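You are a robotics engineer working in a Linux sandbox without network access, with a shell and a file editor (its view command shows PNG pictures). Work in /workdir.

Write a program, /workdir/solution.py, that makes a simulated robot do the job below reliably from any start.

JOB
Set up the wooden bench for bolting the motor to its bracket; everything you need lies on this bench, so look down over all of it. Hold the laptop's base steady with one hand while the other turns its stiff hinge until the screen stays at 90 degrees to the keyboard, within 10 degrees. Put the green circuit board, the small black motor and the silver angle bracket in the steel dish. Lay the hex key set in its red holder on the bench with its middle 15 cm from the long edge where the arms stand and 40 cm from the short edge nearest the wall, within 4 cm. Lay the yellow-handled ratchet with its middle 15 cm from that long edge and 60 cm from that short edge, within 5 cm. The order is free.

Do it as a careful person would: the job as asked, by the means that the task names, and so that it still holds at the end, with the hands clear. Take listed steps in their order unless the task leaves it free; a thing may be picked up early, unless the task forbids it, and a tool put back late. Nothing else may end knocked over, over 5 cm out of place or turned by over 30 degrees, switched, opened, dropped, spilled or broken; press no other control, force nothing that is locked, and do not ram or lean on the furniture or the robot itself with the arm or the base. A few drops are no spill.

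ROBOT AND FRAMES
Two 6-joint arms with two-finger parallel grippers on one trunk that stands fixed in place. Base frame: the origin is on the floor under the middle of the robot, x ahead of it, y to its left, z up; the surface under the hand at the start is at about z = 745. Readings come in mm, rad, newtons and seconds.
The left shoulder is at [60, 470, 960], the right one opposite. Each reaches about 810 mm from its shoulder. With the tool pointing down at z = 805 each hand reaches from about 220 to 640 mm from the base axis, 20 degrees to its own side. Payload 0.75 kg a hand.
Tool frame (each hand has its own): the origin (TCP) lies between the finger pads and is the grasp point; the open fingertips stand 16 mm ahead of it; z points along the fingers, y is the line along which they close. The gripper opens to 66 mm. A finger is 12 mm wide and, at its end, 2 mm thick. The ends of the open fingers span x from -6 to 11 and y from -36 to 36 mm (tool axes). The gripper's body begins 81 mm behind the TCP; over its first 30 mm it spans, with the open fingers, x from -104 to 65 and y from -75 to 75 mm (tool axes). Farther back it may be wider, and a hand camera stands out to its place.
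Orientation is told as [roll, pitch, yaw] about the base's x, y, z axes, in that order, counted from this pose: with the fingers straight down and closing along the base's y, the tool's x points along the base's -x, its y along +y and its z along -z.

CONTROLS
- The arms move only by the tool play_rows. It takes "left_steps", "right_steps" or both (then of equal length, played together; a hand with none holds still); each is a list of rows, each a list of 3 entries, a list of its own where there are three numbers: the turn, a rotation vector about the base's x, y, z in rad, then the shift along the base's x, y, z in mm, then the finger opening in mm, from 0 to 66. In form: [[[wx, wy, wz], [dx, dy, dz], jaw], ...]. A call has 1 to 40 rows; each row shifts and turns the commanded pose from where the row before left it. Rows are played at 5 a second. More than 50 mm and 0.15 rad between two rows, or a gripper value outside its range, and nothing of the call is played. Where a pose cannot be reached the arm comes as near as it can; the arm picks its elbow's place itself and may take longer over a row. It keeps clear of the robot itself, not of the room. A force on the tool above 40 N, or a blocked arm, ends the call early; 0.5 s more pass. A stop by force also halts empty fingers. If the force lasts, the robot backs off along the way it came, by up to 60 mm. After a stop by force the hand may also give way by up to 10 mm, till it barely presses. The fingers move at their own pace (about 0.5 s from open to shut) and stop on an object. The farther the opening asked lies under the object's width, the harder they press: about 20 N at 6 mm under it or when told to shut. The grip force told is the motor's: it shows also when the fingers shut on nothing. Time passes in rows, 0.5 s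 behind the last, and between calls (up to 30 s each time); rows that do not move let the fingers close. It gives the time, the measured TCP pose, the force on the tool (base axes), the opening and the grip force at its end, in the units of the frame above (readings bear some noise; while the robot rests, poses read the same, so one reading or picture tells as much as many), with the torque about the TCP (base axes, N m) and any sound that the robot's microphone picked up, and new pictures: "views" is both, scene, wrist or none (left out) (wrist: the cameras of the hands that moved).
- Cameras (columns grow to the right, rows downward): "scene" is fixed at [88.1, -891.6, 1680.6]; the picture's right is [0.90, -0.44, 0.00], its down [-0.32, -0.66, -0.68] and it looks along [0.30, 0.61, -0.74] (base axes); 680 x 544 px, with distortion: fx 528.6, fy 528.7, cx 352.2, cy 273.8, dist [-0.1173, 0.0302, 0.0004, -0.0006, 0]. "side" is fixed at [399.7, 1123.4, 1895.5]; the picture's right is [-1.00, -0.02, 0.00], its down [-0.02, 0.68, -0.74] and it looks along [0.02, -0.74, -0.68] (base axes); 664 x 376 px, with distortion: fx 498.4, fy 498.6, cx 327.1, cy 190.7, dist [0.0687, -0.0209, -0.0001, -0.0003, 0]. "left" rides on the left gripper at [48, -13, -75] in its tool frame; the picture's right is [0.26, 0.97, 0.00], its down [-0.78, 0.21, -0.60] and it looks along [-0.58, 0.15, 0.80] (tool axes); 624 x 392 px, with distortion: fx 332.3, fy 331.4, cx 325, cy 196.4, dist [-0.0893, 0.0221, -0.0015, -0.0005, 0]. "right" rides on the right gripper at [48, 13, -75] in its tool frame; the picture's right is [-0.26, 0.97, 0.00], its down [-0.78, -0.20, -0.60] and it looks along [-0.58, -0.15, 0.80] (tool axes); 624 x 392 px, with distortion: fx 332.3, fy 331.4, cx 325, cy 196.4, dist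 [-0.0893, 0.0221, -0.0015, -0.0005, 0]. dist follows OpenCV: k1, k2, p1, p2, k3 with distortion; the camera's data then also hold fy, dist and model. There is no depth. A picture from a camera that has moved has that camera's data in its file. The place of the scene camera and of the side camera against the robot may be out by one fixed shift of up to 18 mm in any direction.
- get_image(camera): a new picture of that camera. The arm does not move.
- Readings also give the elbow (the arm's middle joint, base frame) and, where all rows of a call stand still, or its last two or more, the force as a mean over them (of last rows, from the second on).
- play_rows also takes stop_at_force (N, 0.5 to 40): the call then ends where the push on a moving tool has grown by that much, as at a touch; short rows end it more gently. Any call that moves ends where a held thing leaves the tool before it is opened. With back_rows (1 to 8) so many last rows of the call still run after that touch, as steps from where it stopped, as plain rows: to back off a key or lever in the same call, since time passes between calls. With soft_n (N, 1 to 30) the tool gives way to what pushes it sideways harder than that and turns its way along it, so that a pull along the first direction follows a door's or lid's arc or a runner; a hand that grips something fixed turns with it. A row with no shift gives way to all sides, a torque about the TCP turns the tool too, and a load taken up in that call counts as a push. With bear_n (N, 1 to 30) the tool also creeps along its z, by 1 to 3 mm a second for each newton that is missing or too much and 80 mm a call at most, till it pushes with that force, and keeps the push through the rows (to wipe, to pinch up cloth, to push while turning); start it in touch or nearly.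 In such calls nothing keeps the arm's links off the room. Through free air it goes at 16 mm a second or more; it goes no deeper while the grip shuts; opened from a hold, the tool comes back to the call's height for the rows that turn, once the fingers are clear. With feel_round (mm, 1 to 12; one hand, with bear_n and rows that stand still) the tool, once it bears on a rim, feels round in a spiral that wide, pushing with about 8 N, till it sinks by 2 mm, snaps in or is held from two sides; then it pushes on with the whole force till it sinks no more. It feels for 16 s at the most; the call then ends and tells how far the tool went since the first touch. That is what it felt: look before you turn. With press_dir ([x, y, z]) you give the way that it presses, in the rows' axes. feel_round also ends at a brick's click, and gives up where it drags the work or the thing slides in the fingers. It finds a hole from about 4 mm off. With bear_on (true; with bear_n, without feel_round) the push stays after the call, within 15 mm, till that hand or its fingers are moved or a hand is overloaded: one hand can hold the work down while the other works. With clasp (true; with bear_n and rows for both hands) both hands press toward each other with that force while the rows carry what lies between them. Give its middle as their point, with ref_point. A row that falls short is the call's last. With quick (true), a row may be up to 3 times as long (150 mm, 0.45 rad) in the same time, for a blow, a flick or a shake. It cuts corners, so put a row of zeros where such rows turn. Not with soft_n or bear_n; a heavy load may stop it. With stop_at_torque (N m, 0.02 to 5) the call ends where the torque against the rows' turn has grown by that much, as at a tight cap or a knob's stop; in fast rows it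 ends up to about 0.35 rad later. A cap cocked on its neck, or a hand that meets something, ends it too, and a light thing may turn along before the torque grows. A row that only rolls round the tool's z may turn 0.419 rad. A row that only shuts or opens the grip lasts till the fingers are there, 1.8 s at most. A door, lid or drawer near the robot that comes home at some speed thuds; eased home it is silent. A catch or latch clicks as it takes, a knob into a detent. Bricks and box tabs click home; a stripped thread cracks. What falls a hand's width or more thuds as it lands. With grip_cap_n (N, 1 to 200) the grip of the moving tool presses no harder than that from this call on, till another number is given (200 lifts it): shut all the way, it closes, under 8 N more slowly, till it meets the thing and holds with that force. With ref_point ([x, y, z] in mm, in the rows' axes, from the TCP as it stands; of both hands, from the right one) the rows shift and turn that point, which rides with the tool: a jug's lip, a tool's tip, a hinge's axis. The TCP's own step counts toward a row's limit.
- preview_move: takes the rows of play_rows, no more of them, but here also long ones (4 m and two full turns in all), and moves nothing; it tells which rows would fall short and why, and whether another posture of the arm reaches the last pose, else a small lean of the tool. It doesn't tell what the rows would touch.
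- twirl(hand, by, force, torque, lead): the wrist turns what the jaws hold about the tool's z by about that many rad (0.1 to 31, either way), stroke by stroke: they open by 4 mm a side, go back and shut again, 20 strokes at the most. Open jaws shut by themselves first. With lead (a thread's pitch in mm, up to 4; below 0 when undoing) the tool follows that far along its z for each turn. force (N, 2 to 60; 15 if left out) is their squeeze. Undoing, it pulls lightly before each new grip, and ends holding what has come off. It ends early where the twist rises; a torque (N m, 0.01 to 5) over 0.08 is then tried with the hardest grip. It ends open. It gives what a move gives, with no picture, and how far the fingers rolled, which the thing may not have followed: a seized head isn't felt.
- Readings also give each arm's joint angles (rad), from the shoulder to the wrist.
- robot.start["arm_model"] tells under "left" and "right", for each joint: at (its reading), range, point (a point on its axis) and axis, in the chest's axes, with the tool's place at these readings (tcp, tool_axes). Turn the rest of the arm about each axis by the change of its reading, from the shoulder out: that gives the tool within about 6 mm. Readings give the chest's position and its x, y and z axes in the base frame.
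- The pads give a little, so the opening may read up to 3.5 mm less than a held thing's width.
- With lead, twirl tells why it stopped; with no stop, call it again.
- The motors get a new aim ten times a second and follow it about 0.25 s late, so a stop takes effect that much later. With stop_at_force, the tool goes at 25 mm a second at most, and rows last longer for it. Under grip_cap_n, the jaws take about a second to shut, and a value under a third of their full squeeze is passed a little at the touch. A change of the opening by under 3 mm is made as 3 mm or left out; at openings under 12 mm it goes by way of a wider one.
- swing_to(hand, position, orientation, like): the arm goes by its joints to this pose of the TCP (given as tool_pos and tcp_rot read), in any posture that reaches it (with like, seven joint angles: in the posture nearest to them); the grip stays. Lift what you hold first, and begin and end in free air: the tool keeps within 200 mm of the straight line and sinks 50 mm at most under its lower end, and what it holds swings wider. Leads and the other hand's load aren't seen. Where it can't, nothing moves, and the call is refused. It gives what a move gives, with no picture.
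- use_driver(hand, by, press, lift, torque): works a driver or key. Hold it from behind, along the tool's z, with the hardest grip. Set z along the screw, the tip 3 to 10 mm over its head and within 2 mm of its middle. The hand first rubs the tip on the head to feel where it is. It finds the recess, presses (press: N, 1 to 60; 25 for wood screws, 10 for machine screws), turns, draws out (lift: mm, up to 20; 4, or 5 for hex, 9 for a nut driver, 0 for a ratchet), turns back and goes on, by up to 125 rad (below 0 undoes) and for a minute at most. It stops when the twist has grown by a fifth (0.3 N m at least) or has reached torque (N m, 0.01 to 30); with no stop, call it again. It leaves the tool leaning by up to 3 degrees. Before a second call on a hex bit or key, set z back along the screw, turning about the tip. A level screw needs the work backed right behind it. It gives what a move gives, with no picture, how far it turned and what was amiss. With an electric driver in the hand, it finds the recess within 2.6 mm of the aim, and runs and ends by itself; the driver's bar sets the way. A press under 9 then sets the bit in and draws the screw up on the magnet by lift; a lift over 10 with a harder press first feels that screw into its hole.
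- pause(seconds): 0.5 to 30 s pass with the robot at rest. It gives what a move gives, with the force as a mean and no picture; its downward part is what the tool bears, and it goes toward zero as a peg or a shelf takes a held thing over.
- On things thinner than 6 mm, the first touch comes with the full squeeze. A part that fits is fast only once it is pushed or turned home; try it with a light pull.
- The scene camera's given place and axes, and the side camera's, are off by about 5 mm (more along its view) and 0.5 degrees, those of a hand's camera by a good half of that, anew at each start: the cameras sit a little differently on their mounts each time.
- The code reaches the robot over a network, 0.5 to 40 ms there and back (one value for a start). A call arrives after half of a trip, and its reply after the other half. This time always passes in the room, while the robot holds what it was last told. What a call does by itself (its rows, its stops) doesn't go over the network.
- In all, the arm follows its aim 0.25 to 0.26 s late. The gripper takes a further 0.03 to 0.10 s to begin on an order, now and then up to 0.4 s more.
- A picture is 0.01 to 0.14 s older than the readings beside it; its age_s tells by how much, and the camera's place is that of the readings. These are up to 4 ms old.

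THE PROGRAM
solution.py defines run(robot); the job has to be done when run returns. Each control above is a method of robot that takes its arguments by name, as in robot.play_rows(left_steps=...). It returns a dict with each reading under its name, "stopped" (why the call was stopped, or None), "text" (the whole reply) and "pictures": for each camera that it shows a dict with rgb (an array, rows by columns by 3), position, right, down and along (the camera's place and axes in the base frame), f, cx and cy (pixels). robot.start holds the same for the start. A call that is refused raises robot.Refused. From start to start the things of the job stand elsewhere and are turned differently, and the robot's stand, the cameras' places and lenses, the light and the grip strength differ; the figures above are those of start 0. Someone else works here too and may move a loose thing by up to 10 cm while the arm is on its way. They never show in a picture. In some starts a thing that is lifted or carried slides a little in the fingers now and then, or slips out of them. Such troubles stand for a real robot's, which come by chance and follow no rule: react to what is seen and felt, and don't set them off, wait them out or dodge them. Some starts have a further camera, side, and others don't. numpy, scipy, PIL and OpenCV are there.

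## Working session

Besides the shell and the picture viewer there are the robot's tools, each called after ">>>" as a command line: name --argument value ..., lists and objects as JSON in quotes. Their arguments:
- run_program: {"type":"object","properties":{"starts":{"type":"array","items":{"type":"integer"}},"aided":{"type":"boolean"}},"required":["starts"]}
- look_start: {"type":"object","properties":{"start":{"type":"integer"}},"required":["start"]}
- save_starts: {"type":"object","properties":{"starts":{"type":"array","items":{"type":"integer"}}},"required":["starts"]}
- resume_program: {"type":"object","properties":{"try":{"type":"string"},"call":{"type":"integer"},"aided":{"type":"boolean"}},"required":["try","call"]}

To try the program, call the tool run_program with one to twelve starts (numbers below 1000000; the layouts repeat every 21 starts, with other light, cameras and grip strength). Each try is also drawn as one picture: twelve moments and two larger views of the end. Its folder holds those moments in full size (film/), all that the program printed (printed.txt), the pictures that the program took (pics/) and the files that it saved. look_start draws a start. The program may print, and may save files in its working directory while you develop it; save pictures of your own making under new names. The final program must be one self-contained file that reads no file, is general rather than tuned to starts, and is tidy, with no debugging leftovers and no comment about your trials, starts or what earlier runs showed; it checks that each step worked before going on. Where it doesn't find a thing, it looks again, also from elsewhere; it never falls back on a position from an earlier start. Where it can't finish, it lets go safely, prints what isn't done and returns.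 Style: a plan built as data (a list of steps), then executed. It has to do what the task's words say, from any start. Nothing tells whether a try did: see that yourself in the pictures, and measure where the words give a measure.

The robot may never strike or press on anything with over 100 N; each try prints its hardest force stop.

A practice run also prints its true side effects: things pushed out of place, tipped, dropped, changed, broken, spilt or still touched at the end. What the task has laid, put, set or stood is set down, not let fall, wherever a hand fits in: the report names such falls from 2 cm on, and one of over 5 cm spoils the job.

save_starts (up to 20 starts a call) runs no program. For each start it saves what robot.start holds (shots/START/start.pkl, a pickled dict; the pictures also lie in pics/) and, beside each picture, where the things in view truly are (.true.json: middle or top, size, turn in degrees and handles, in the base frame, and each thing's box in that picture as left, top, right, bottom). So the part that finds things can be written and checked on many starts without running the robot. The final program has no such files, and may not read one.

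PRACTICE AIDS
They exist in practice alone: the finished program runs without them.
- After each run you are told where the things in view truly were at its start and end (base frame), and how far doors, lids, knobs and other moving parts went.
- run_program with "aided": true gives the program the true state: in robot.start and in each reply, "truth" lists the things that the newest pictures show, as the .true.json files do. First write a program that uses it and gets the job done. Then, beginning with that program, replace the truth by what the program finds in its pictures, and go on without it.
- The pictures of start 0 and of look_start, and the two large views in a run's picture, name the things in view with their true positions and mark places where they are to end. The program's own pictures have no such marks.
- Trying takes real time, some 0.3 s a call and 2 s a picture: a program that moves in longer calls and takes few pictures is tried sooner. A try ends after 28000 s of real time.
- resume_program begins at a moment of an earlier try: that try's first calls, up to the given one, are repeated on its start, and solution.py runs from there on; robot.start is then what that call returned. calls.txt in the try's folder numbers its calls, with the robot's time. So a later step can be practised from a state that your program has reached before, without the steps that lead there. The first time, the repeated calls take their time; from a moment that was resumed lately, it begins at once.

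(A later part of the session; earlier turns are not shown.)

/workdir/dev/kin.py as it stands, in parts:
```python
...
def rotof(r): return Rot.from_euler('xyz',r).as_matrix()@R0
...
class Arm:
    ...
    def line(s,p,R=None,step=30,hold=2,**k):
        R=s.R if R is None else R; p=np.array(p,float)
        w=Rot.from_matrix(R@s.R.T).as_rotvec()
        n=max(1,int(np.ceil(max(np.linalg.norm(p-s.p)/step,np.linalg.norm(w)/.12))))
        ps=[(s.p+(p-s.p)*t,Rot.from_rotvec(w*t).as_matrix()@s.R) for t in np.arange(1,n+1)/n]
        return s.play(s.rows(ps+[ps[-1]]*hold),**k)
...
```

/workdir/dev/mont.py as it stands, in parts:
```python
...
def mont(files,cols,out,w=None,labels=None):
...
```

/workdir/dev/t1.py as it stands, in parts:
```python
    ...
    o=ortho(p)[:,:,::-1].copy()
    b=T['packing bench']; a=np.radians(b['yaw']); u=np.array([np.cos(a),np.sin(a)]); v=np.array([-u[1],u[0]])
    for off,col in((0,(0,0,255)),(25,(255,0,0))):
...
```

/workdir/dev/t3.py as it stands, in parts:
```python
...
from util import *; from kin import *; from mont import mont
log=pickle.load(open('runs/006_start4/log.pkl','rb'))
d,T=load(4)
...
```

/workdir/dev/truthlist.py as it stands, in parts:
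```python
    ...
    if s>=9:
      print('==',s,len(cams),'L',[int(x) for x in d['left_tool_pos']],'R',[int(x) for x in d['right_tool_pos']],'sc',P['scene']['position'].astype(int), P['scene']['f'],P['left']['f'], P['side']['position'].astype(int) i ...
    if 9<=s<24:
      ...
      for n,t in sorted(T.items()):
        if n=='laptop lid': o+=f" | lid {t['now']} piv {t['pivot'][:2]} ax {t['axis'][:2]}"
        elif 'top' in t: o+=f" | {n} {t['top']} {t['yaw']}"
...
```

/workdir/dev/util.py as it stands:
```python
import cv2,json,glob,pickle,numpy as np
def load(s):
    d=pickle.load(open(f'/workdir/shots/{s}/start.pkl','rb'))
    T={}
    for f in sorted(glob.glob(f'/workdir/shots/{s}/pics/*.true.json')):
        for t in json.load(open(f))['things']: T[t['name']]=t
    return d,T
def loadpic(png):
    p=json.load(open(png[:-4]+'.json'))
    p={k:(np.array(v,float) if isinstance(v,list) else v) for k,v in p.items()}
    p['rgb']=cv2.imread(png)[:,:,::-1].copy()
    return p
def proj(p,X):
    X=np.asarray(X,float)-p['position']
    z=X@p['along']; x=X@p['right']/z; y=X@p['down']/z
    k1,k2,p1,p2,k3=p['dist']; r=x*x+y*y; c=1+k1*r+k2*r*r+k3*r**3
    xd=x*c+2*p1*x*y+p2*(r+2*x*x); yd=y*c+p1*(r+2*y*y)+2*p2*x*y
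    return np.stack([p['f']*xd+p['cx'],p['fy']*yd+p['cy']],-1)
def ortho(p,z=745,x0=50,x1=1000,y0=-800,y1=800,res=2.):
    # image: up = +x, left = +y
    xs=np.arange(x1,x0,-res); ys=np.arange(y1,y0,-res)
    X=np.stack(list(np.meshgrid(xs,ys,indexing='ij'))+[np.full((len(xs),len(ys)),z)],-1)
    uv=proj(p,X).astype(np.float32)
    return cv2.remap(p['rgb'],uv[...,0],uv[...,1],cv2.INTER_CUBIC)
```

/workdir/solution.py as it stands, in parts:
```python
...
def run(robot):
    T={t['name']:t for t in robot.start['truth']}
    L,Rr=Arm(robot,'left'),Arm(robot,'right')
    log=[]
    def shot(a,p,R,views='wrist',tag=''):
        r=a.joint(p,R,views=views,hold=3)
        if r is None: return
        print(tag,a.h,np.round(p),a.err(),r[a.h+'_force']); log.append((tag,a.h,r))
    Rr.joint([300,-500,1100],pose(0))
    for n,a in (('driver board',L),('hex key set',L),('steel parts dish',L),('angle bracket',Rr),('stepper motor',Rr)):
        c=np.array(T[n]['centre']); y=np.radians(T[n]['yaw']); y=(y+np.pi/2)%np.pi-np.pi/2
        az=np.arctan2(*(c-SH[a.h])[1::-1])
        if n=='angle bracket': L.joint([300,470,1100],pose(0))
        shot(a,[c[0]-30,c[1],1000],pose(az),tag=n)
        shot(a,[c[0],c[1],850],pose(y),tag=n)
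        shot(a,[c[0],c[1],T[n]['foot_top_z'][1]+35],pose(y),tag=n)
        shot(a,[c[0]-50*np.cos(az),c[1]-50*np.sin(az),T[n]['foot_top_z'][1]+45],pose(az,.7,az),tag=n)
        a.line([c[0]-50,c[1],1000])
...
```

>>> save_starts --starts '[80,81,82,83,84,85,86,87,88,89,90,91,92,93,94,95,96,97,98,99]'

```text
shots/80: start.pkl, pics/000_scene.true.json, pics/000_right.true.json, pics/000_left.true.json, pics/000_side.true.json
shots/81: start.pkl, pics/000_scene.true.json, pics/000_right.true.json, pics/000_left.true.json, pics/000_side.true.json
shots/82: start.pkl, pics/000_scene.true.json, pics/000_right.true.json, pics/000_left.true.json, pics/000_side.true.json
shots/83: start.pkl, pics/000_scene.true.json, pics/000_right.true.json, pics/000_left.true.json, pics/000_side.true.json
shots/84: start.pkl, pics/000_scene.true.json, pics/000_right.true.json, pics/000_left.true.json, pics/000_side.true.json
shots/85: start.pkl, pics/000_scene.true.json, pics/000_right.true.json, pics/000_left.true.json, pics/000_side.true.json
shots/86: start.pkl, pics/000_scene.true.json, pics/000_right.true.json, pics/000_left.true.json, pics/000_side.true.json
shots/87: start.pkl, pics/000_scene.true.json, pics/000_right.true.json, pics/000_left.true.json, pics/000_side.true.json
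shots/88: start.pkl, pics/000_scene.true.json, pics/000_right.true.json, pics/000_left.true.json, pics/000_side.true.json
shots/89: start.pkl, pics/000_scene.true.json, pics/000_right.true.json, pics/000_left.true.json, pics/000_side.true.json
shots/90: start.pkl, pics/000_scene.true.json, pics/000_right.true.json, pics/000_left.true.json, pics/000_side.true.json
shots/91: start.pkl, pics/000_scene.true.json, pics/000_right.true.json, pics/000_left.true.json, pics/000_side.true.json
shots/92: start.pkl, pics/000_scene.true.json, pics/000_right.true.json, pics/000_left.true.json, pics/000_side.true.json
shots/93: start.pkl, pics/000_scene.true.json, pics/000_right.true.json, pics/000_left.true.json, pics/000_side.true.json
shots/94: start.pkl, pics/000_scene.true.json, pics/000_right.true.json, pics/000_left.true.json, pics/000_side.true.json
shots/95: start.pkl, pics/000_scene.true.json, pics/000_right.true.json, pics/000_left.true.json, pics/000_side.true.json
shots/96: start.pkl, pics/000_scene.true.json, pics/000_right.true.json, pics/000_left.true.json, pics/000_side.true.json
shots/97: start.pkl, pics/000_scene.true.json, pics/000_right.true.json, pics/000_left.true.json, pics/000_side.true.json
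shots/98: start.pkl, pics/000_scene.true.json, pics/000_right.true.json, pics/000_left.true.json, pics/000_side.true.json
shots/99: start.pkl, pics/000_scene.true.json, pics/000_right.true.json, pics/000_left.true.json, pics/000_side.true.json
```

>>> save_starts --starts '[100,101,102,103,104,105,106,107,108,109,110,111,112,113,114,115,116,117,118,119]'

```text
shots/100: start.pkl, pics/000_scene.true.json, pics/000_right.true.json, pics/000_left.true.json, pics/000_side.true.json
shots/101: start.pkl, pics/000_scene.true.json, pics/000_right.true.json, pics/000_left.true.json, pics/000_side.true.json
shots/102: start.pkl, pics/000_scene.true.json, pics/000_right.true.json, pics/000_left.true.json, pics/000_side.true.json
shots/103: start.pkl, pics/000_scene.true.json, pics/000_right.true.json, pics/000_left.true.json, pics/000_side.true.json
shots/104: start.pkl, pics/000_scene.true.json, pics/000_right.true.json, pics/000_left.true.json, pics/000_side.true.json
shots/105: start.pkl, pics/000_scene.true.json, pics/000_right.true.json, pics/000_left.true.json, pics/000_side.true.json
shots/106: start.pkl, pics/000_scene.true.json, pics/000_right.true.json, pics/000_left.true.json, pics/000_side.true.json
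shots/107: start.pkl, pics/000_scene.true.json, pics/000_right.true.json, pics/000_left.true.json, pics/000_side.true.json
shots/108: start.pkl, pics/000_scene.true.json, pics/000_right.true.json, pics/000_left.true.json, pics/000_side.true.json
shots/109: start.pkl, pics/000_scene.true.json, pics/000_right.true.json, pics/000_left.true.json, pics/000_side.true.json
shots/110: start.pkl, pics/000_scene.true.json, pics/000_right.true.json, pics/000_left.true.json, pics/000_side.true.json
shots/111: start.pkl, pics/000_scene.true.json, pics/000_right.true.json, pics/000_left.true.json, pics/000_side.true.json
shots/112: start.pkl, pics/000_scene.true.json, pics/000_right.true.json, pics/000_left.true.json, pics/000_side.true.json
shots/113: start.pkl, pics/000_scene.true.json, pics/000_right.true.json, pics/000_left.true.json, pics/000_side.true.json
shots/114: start.pkl, pics/000_scene.true.json, pics/000_right.true.json, pics/000_left.true.json, pics/000_side.true.json
shots/115: start.pkl, pics/000_scene.true.json, pics/000_right.true.json, pics/000_left.true.json, pics/000_side.true.json
shots/116: start.pkl, pics/000_scene.true.json, pics/000_right.true.json, pics/000_left.true.json, pics/000_side.true.json
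shots/117: start.pkl, pics/000_scene.true.json, pics/000_right.true.json, pics/000_left.true.json, pics/000_side.true.json
shots/118: start.pkl, pics/000_scene.true.json, pics/000_right.true.json, pics/000_left.true.json, pics/000_side.true.json
shots/119: start.pkl, pics/000_scene.true.json, pics/000_right.true.json, pics/000_left.true.json, pics/000_side.true.json
```

```bash
cd /workdir; cat > dev/t4.py <<'E'
import sys; sys.path.insert(0,'dev')
from util import *; from mont import mont
rows=[]; ns=0
for s in range(120):
    d,T=load(s); ns+='side' in d['pictures']
    for c in('scene','left','right'):
        im=d['pictures'][c]['rgb']; 
        rows.append((s,c,(im.min(2)>250).mean(),(im[...,0]>250).mean(),np.percentile(im[...,0],80),im.shape))
print('side',ns, set(r[5] for r in rows))
h=[r for r in rows if r[1]!='scene']; sc=[r for r in rows if r[1]=='scene']
def pick(L,n): 
    a=sorted(L,key=lambda r:(r[3],r[4])); b=sorted(L,key=lambda r:r[4]); return a[-n:]+b[:n//2]
for L,o,w in((pick(h,10),'dev/m.png',380),(pick(sc,10),'dev/m2.png',380)):
    mont([f'shots/{r[0]}/pics/000_{r[1]}.png' for r in L],5,o,w)
a,b=cv2.imread('dev/m.png'),cv2.imread('dev/m2.png'); cv2.imwrite('dev/m.png',np.vstack([a,b]))
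print([(s,load(s)[0]['pictures']['scene']['position'].astype(int).tolist()) for s in range(120) if load(s)[0]['pictures']['scene']['position'][2]<1950 or abs(load(s)[0]['pictures']['scene']['position'][1])>500])
E
python3 dev/t4.py
```

```text
side 120 {(392, 624, 3), (544, 680, 3)}
[(0, [88, -891, 1680]), (2, [178, -1502, 2307]), (21, [77, -1285, 1745]), (27, [77, 1108, 1787]), (42, [277, -1333, 1729]), (63, [-112, -749, 2189]), (65, [139, -1200, 2021]), (66, [552, -506, 2030]), (84, [-100, -768, 2183]), (86, [93, -1010, 1663]), (90, [104, -1389, 2279]), (105, [38, -946, 1580]), (111, [76, 1073, 1837]), (116, [501, 862, 1607])]
```

View /workdir/dev/m.png

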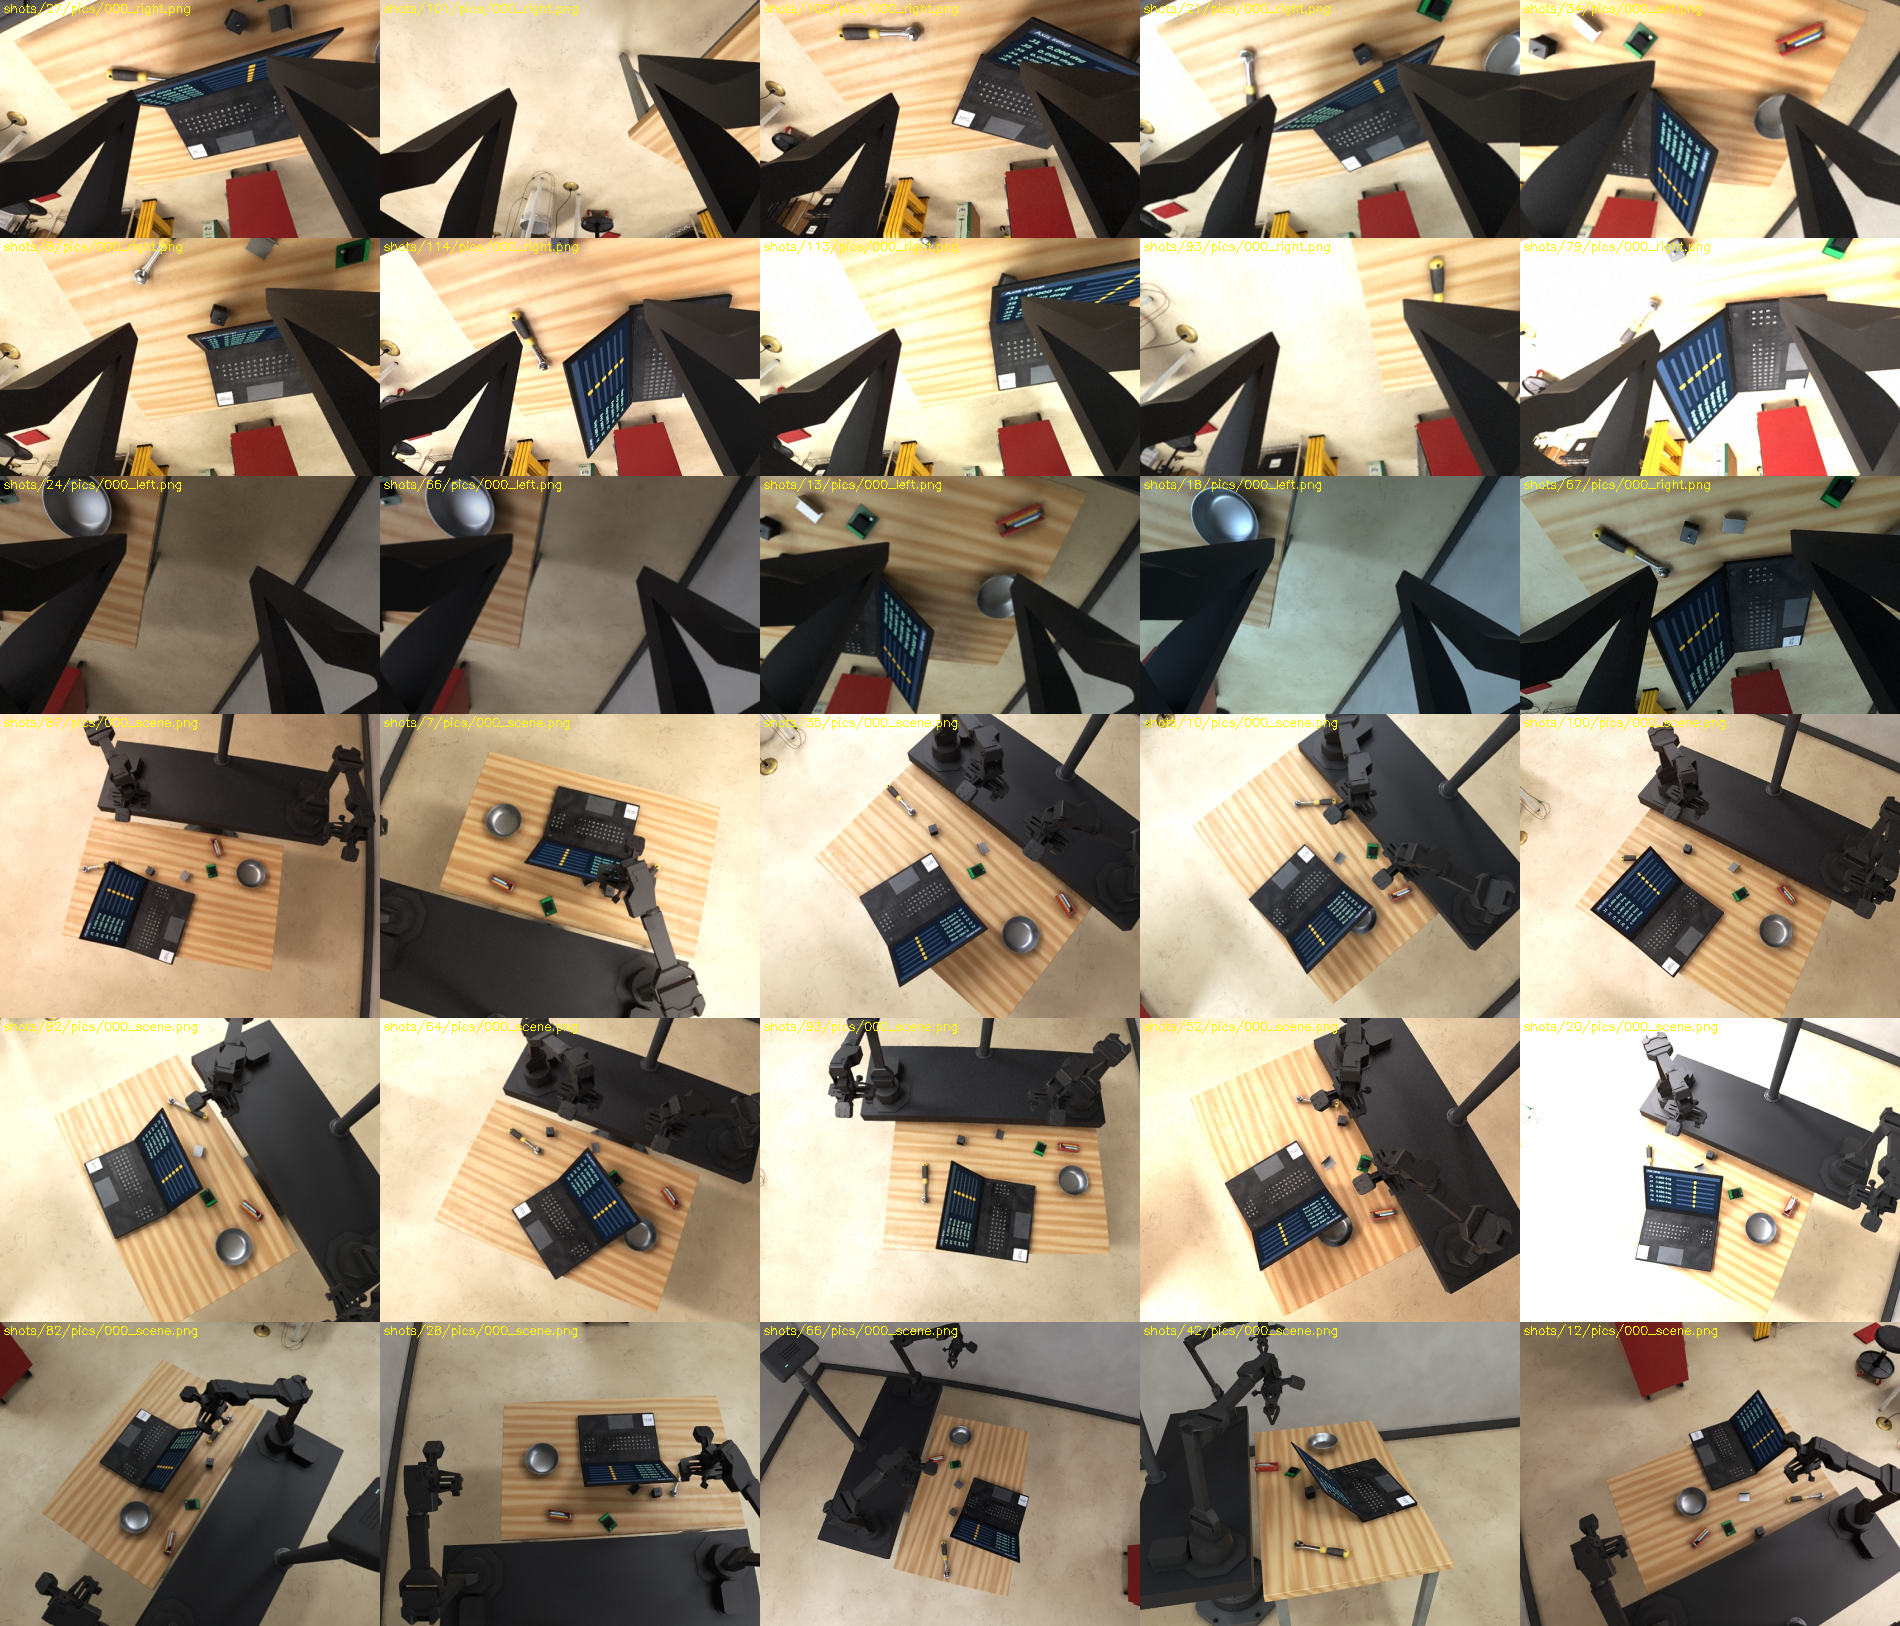

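```bash
cd /workdir; cat > dev/t5.py <<'E'
import sys; sys.path.insert(0,'dev')
from util import *; from kin import *
log=pickle.load(open('runs/006_start4/log.pkl','rb'))
out=[]
for k,(ax,tip) in zip((-3,-2,-1),((0,(376,113)),(1,(376,118)),(1,(374,119)))):
    r=log[k][2]; p=dict(r['pictures']['right']); P=np.array(r['left_tool_pos']); R=rotof(r['left_tcp_rot'])
    # turn the camera so that the finger tips land where they are seen
    for it in range(5):
        e=np.array(tip)-proj(p,P+R[:,2]*16); D=Rot.from_rotvec((-e[0]*p['down']+e[1]*p['right'])/332).as_matrix()
        for a in('right','down','along'): p[a]=D@p[a]
    u=np.arange(-130,130,.4); z=np.arange(-290,30,.4)
    X=P+z[:,None,None]*R[:,2]+u[None,:,None]*R[:,ax]
    uv=proj(p,X).astype(np.float32)
    im=cv2.remap(p['rgb'],uv[...,0],uv[...,1],cv2.INTER_CUBIC)
    im=(255*(im/255.)**.55).astype(np.uint8)[:,:,::-1].copy()
    for v in range(-120,130,20):
        c=int((v+130)/.4); cv2.line(im,(c,0),(c,800),(0,200,0),1); cv2.putText(im,str(v),(c,790),0,.4,(0,0,255))
    for v in range(-280,30,20):
        c=int((v+290)/.4); cv2.line(im,(0,c),(650,c),(0,200,0),1); cv2.putText(im,str(v),(0,c),0,.4,(0,0,255))
    out.append(im)
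cv2.imwrite('dev/m.png',np.hstack(out))
E
python3 dev/t5.py
```

```text
(no output)
```

View /workdir/dev/m.png

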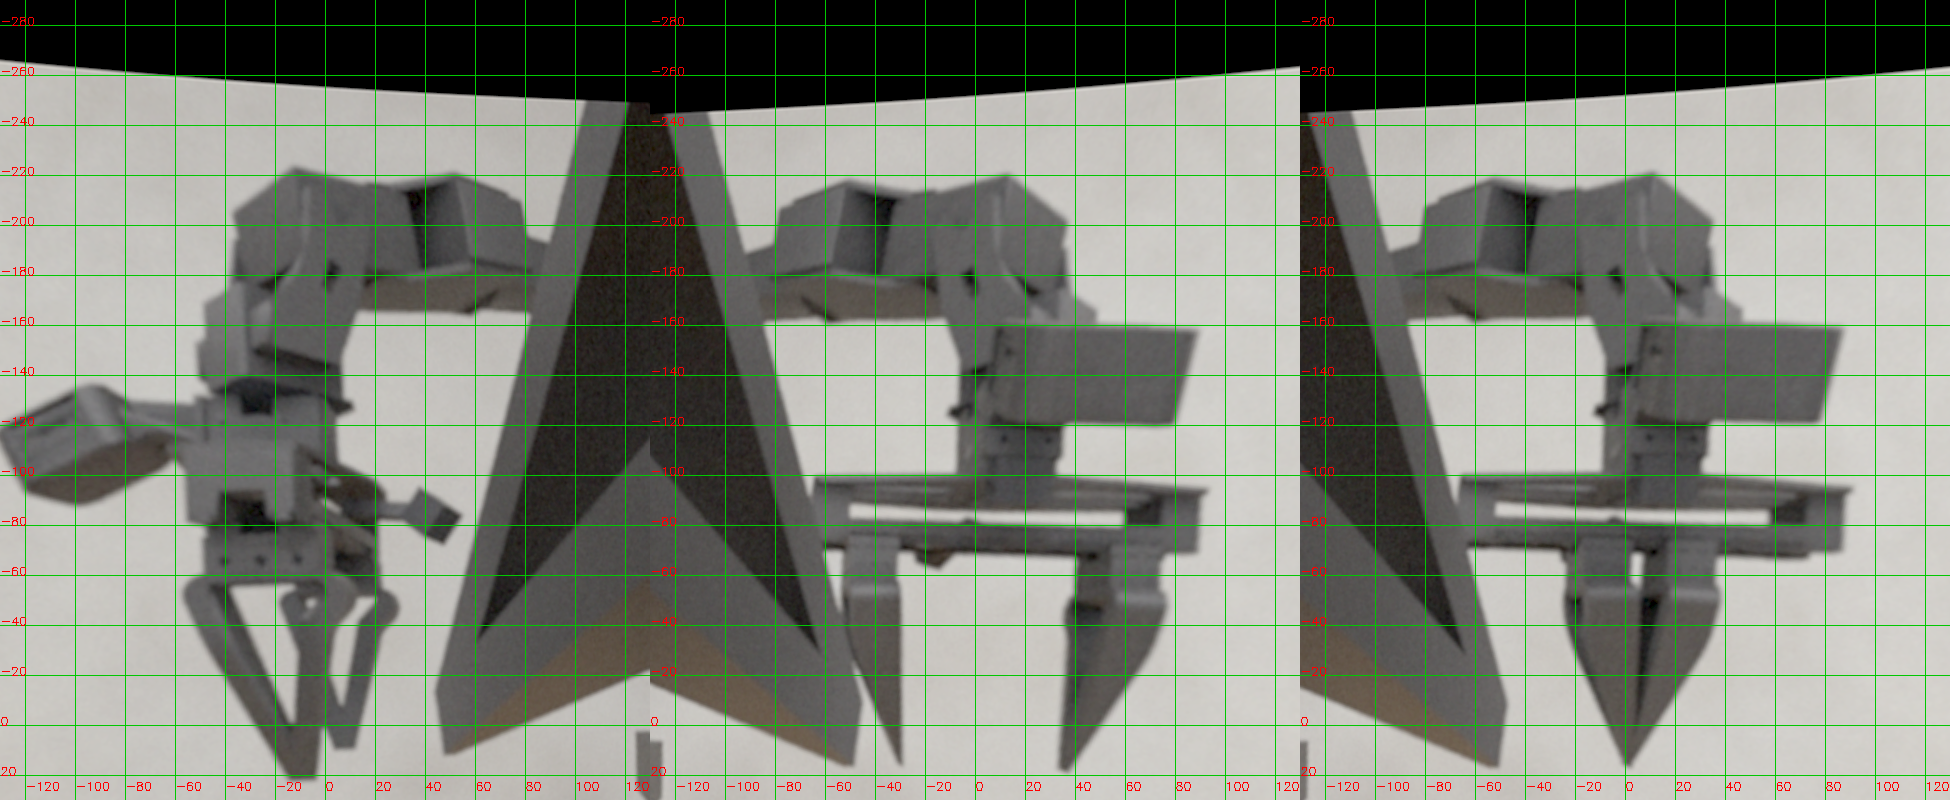

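```bash
cd /workdir; cat > dev/t6.py <<'E'
import sys; sys.path.insert(0,'dev')
from util import *; from kin import *
out=[]
for z in (780,810,840):
    acc=[]
    for s in range(120):
        p=load(s)[0]['pictures']['scene']
        o=ortho(p,z,-300,300,-750,750,1.).astype(np.float32).mean(2); o[o==0]=np.nan; acc.append(o.astype(np.float16))
    im=np.nanmedian(np.array(acc[::2],np.float32),0); im=(255*(np.nan_to_num(im)/255)**.5).astype(np.uint8)
    im=cv2.cvtColor(im,cv2.COLOR_GRAY2BGR)
    for x in range(-300,300,50): cv2.line(im,(0,300-x),(60,300-x),(0,255,0)); cv2.line(im,(720,300-x),(780,300-x),(0,255,0)); cv2.putText(im,str(x),(0,300-x),0,.4,(0,0,255))
    for y in range(-700,750,50): cv2.line(im,(750-y,0),(750-y,40),(0,255,0)); cv2.putText(im,str(y),(750-y,50),0,.4,(0,0,255))
    out.append(im)
cv2.imwrite('dev/m.png',np.vstack(out))
E
python3 dev/t6.py 2>/dev/null
```

```text
(no output)
```

View /workdir/dev/m.png

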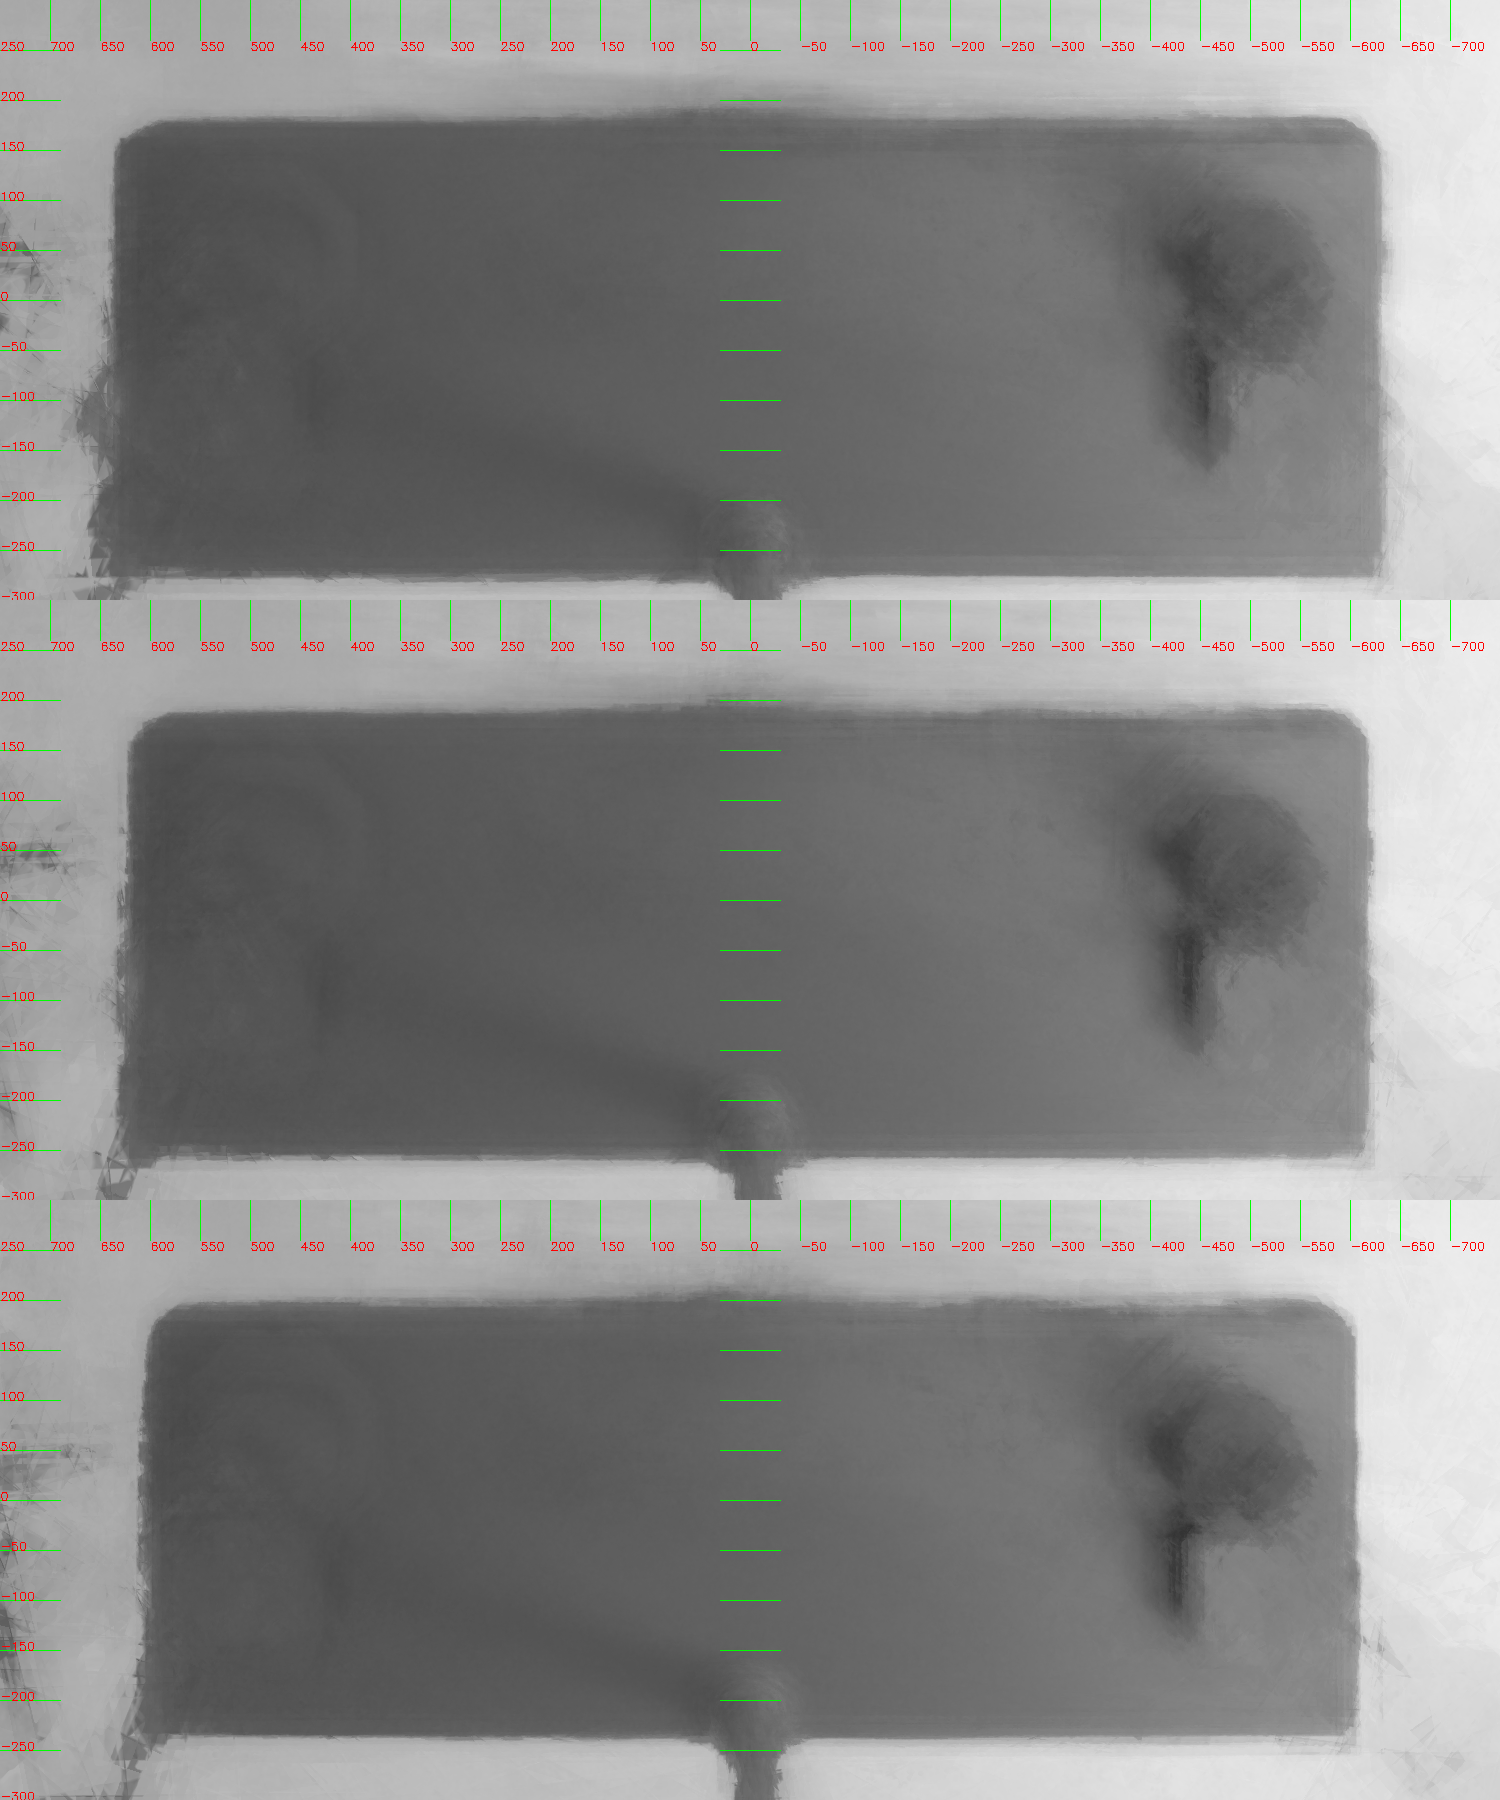

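```bash
cd /workdir; cat > dev/rapid.py <<'E'
"analysis tool: edge fit of camera poses against true things"
import sys; sys.path.insert(0,'/workdir/dev')
from util import *; from kin import *
from scipy.ndimage import map_coordinates
def boxpart(lo,hi,R=np.eye(3),t=np.zeros(3)):
    lo,hi=np.array(lo,float),np.array(hi,float); return (R@((lo+hi)/2)+t,R,(hi-lo)/2)
GEO={'driver board':[((-35,-25,0),(35,25,1.6)),((-14,-14,1.6),(14,14,17.6))],
 'angle bracket':[((-25,-20,0),(25,20,3))],
 'stepper motor':[((-17.5,-17.5,0),(17.5,17.5,36))],
 'hex key set':[((-52,-18,0),(52,18,28))],
 'laptop':[((-178.5,-125,0),(178.5,125,19))]}
def world(T,GEO=GEO):
    parts=[];circ=[]
    for n,t in T.items():
        if n in GEO:
            for lo,hi in GEO[n]: parts.append(boxpart(lo,hi,Rz(np.radians(t['yaw'])),np.array(t['centre'][:2]+[745.]))+(n,))
        if n=='packing bench': parts.append(boxpart((-525,-325,-30),(525,325,0),Rz(np.radians(t['yaw'])),np.array(t['top']))+(n,))
        if n=='steel parts dish': circ.append((np.array(t['centre'][:2]+[787.]),70.5))
    if 'laptop lid' in T:
        t=T['laptop lid']; R=Rz(np.radians(T['laptop']['yaw']))@Rx(np.radians(t['now']))
        parts.append(boxpart((-178.5,0,-3),(178.5,240,3),R,np.array(t['pivot']))+('lid',))
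    return parts,circ
def blocked(P,C,parts):
    hit=np.zeros(len(P),bool); D=C-P; D/=np.linalg.norm(D,axis=1)[:,None]
    for c,R,h,*_ in parts:
        o=(P+D*.3-c)@R; d=D@R; d[np.abs(d)<1e-9]=1e-9
        a,b=(-(h-.1)-o)/d,((h-.1)-o)/d
        hit|=np.minimum(a,b).max(1).clip(0)<np.maximum(a,b).min(1)
    return hit
def edges(parts,circ,p,skip=()):
    P=[];D=[]
    for c,R,h,n in parts:
        if n in skip: continue
        for ax in range(3):
            for i in(-1,1):
                for j in(-1,1):
                    s=np.roll([0,i,j],ax); dist=np.linalg.norm(c-p['position']); k=int(np.clip(2*h[ax]*p['f']/dist/5,0,40))
                    if k<1: continue
                    t=((np.arange(k)+.5)/k*2-1)*h[ax]
                    P.append(c+R@(s*h)+t[:,None]*R[:,ax]); D.append(np.tile(R[:,ax],(k,1)))
    for c,r in circ:
        a=np.arange(60)/60*2*np.pi; P.append(c+r*np.stack([np.cos(a),np.sin(a),0*a],1)); D.append(np.stack([-np.sin(a),np.cos(a),0*a],1))
    P,D=np.vstack(P),np.vstack(D); ok=~blocked(P,p['position'],parts)
    v=P-p['position']; ok&=v@p['along']>.6*np.linalg.norm(v,axis=1)
    return P[ok],D[ok]
def moved(p,x,piv):
    D=Rot.from_rotvec(x[:3]).as_matrix(); q=dict(p)
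    for a in('right','down','along'): q[a]=D@p[a]
    q['position']=piv+D@(p['position']-piv)+x[3:]; return q
def fingermask(p,h):
    m=np.zeros(p['rgb'].shape[:2],np.uint8)
    for poly in([(0,85),(222,85),(222,135),(60,392),(0,392)],[(432,135),(624,235),(624,392),(455,392),(408,175)]):
        poly=np.array(poly); 
        if h=='right': poly[:,0]=652-poly[:,0]; poly[:,1]+=5; poly[poly[:,0]<40,0]=0
        cv2.fillPoly(m,[poly],1)
    return cv2.dilate(m,np.ones((15,15)))
def fitcam(p,T,piv,x0=np.zeros(6),mask=None,ws=(24,18,14,10,8,6,4,4,3,3),sig=np.array([.06]*3+[8]*3),GEO=GEO,extra=[]):
    im=cv2.GaussianBlur(np.sqrt(p['rgb'].astype(np.float32)),(0,0),.8); parts,circ=world(T,GEO); parts+=extra; x=np.array(x0,float); H,W=im.shape[:2]
    for w in ws:
        q=moved(p,x,piv); P,D=edges(parts,circ,q,('hex key set',)); uv=proj(q,P); t=proj(q,P+D*.5)-uv; t/=np.linalg.norm(t,axis=1)[:,None]; n=t[:,::-1]*[1,-1]
        ok=(uv[:,0]>3)&(uv[:,0]<W-4)&(uv[:,1]>3)&(uv[:,1]<H-4)
        if mask is not None: ok&=mask[uv[:,1].astype(int).clip(0,H-1),uv[:,0].astype(int).clip(0,W-1)]==0
        P,uv,n=P[ok],uv[ok],n[ok]
        if len(P)<10: return x,0,np.eye(6)*1e4
        s=np.arange(-w-1,w+1.1,.5); S=(uv[:,None]+s[None,:,None]*n[:,None]).astype(np.float32)
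        pr=cv2.remap(im,S[...,0],S[...,1],cv2.INTER_LINEAR,borderMode=cv2.BORDER_REPLICATE)
        g=np.linalg.norm(pr[:,4:]-pr[:,:-4],axis=2); s=s[2:-2]
        pk=np.zeros_like(g); pk[:,1:-1]=np.where((g[:,1:-1]>=g[:,2:])&(g[:,1:-1]>=g[:,:-2]),g[:,1:-1],0)
        k=(np.sqrt(pk)*np.exp(-.5*(s/w*1.2)**2)).argmax(1); G=pk[np.arange(len(k)),k]; tgt=uv+s[k][:,None]*n; wt=np.clip((G-.5)/1.5,0,1)
        for it in range(3):
            f=lambda x:((proj(moved(p,x,piv),P)-tgt)*n).sum(1)
            r=f(x); J=np.stack([(f(x+np.eye(6)[i]*sig*.01)-r)/(sig[i]*.01) for i in range(6)],1)
            ww=wt/(1+(r/(w/4))**2)/4
            A=J.T@(J*ww[:,None])+np.diag(1/sig**2); x=x-np.linalg.solve(A,J.T@(ww*r)+x/sig**2)
    return x,(wt*(np.abs(f(x))<1.2)).sum()/len(P),np.linalg.inv(A)
def show(p,T,GEO=GEO,k=1,extra=[]):
    im=cv2.resize(p['rgb'][:,:,::-1],None,fx=k,fy=k,interpolation=cv2.INTER_CUBIC); parts,circ=world(T,GEO)
    for u in proj(p,edges(parts+extra,circ,p)[0]):
        if np.abs(u).max()<2000: cv2.circle(im,(int((u[0]+.5)*k),int((u[1]+.5)*k)),1,(255,0,255),-1)
    return im
E
cat > dev/t7.py <<'E'
from rapid import *; from mont import mont
np.set_printoptions(precision=1,suppress=True,linewidth=200)
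log=pickle.load(open('runs/006_start4/log.pkl','rb')); d,T=load(4); ims=[]; out=[]
rng=np.random.default_rng(0)
for tag,h,r in log[:19]:
    p=r['pictures'][h]; piv=np.array(r[h+'_tool_pos']); R=rotof(r[h+'_tcp_rot'])
    best=max((fitcam(p,T,piv,np.r_[rng.normal(0,.035,3),0,0,0]*(i>0),fingermask(p,h)) for i in range(14)),key=lambda b:b[1])
    x=best[0]; print(h,tag[:8],'q',q6(r,h),'w',np.degrees(x[:3]),'wt',np.degrees(R.T@x[:3]),'t',x[3:],'tt',R.T@x[3:],round(best[1],2),'sd',np.sqrt(np.diag(best[2]))[3:])
    ims.append(show(moved(p,x,piv),T)); out.append(moved(p,x,piv))
pickle.dump(out,open('dev/cams4.pkl','wb'))
mont([ims[i] for i in (0,1,2,3,5,6,9,10,11,12,14,17)],3,'dev/m.png')
E
time python3 dev/t7.py
```

```text
left driver b q [0.9 0.4 1.2 0.  1.5 0. ] w [ 0.3  1.2 -1.7] wt [0.7 1.  1.7] t [5.2 5.8 0. ] tt [ 1.3  7.7 -0. ] 0.68 sd [0.7 0.9 0.9]
left driver b q [ 0.9  0.6  1.4 -0.   1.1  0.2] w [-0.5  2.3 -1.3] wt [1.9 1.5 1.3] t [7.4 6.3 0.2] tt [-1.7  9.6 -0.2] 0.68 sd [0.7 0.4 0.9]
left driver b q [ 0.9  0.7  1.4 -0.   1.   0.2] w [ 0.4 -1.  -0.9] wt [-1.  -0.5  0.9] t [ 4.5  4.1 -5.1] tt [-0.9  6.   5.1] 0.62 sd [0.2 0.2 0.4]
left hex key  q [ 1.  -0.4  2.1 -0.   1.4  0.1] w [ 0.9  1.3 -1. ] wt [0.4 1.5 1. ] t [ 4.9  1.6 -0.5] tt [-2.   4.8  0.5] 0.74 sd [1.2 1.2 1.3]
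left hex key  q [ 0.9 -0.1  2.4  0.   0.8 -0.4] w [ 0.9  2.9 -1.3] wt [2.6 1.7 1.3] t [7.9 0.4 3.8] tt [-1.8  7.7 -3.8] 0.88 sd [1.3 1.8 3.1]
left hex key  q [ 0.9  0.1  2.4  0.   0.6 -0.4] w [ 0.8  1.  -1.3] wt [0.8 1.  1.3] t [4.  2.1 0.4] tt [ 0.9  4.4 -0.4] 0.85 sd [1.5 1.4 3.6]
left steel pa q [0.4 0.5 1.  0.  1.6 0. ] w [ 0.4  0.3 -0.7] wt [-0.2  0.5  0.7] t [-0.1  1.5 -6. ] tt [0.7 1.3 6. ] 0.68 sd [1.2 1.3 1.5]
left steel pa q [ 0.4  0.7  1.1  0.   1.3 -0.2] w [-0.5  1.1 -1.1] wt [1.  0.7 1.1] t [ 3.5  3.  -3.4] tt [-1.3  4.4  3.4] 0.86 sd [0.7 0.8 0.5]
left steel pa q [ 0.4  0.8  1.2  0.   1.2 -0.2] w [-1.   1.1 -0.1] wt [1.5 0.4 0.1] t [ 3.4  3.8 -3.2] tt [-0.8  5.1  3.2] 0.96 sd [0.6 0.9 0.4]
right angle br q [0.8 0.2 1.5 0.  1.4 0. ] w [ 3.  -1.2 -0.7] wt [-1.4 -2.9  0.7] t [-12.4  13.4   2.6] tt [-0.  18.3 -2.4] 0.66 sd [0.8 1.2 1.1]
right angle br q [ 0.7  0.5  1.6  0.   1.1 -0.5] w [ 3.4 -2.  -1.5] wt [ 0.7 -3.9  1.4] t [-6.5  6.9  0.4] tt [-4.3  8.5 -0.2] 0.59 sd [0.5 0.3 0.7]
right angle br q [ 0.7  0.5  1.7  0.   1.  -0.5] w [ 2.7 -2.1 -2.4] wt [ 1.1 -3.3  2.4] t [-8.4  8.   2.9] tt [-4.7 10.6 -2.7] 0.54 sd [0.3 0.2 0.6]
right stepper  q [0.6 0.  1.8 0.  1.4 0. ] w [ 3.6 -1.5 -0.3] wt [-2.2 -3.2  0.2] t [-8.4  6.   2.4] tt [ 3.7  9.7 -2.2] 0.67 sd [0.7 0.9 1.5]
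right stepper  q [ 0.6  0.3  1.9  0.   0.9 -0.4] w [ 2.9 -2.  -1.7] wt [ 0.  -3.5  1.6] t [-4.2  5.3  3.3] tt [-2.   6.4 -3.2] 0.59 sd [0.4 0.3 0.8]
right stepper  q [ 0.6  0.3  2.   0.   0.9 -0.4] w [ 4.2 -1.2 -0.5] wt [-1.4 -4.2  0.5] t [-3.   3.8 -2.3] tt [-1.4  4.6  2.3] 0.58 sd [0.4 0.3 0.6]
right ratchet q [-0.  -0.3  2.1  0.   1.4 -0.1] w [ 1.6 -3.3 -0.4] wt [-1.6 -3.3  0.3] t [0.1 2.5 0.7] tt [-0.1  2.5 -0.7] 0.71 sd [1.4 1.4 1.1]
right ratchet q [-0.1  0.1  2.1  0.   1.  -0.1] w [ 0.9 -3.  -1.3] wt [-0.9 -3.1  1.2] t [0.6 0.5 1.3] tt [-0.7  0.5 -1.3] 0.46 sd [7.9 4.5 6.8]
left laptop q [ 0.8  0.7  0.7 -0.   1.4  0.1] w [ 1.4  0.4 -0.9] wt [-0.5  1.2  1.1] t [0.1 1.3 0.6] tt [ 0.5  1.  -0.8] 0.77 sd [0.8 1.2 1.8]
left laptop q [ 0.8  0.8  1.1 -0.1  0.7  0.1] w [2.  0.8 0.5] wt [-1.1  1.9  0.2] t [-6.   1.5  5.9] tt [ 1.2 -2.7 -8. ] 0.8 sd [3.9 0.8 1. ]
real	0m28.886s
user	0m28.336s
sys	0m0.688s
```

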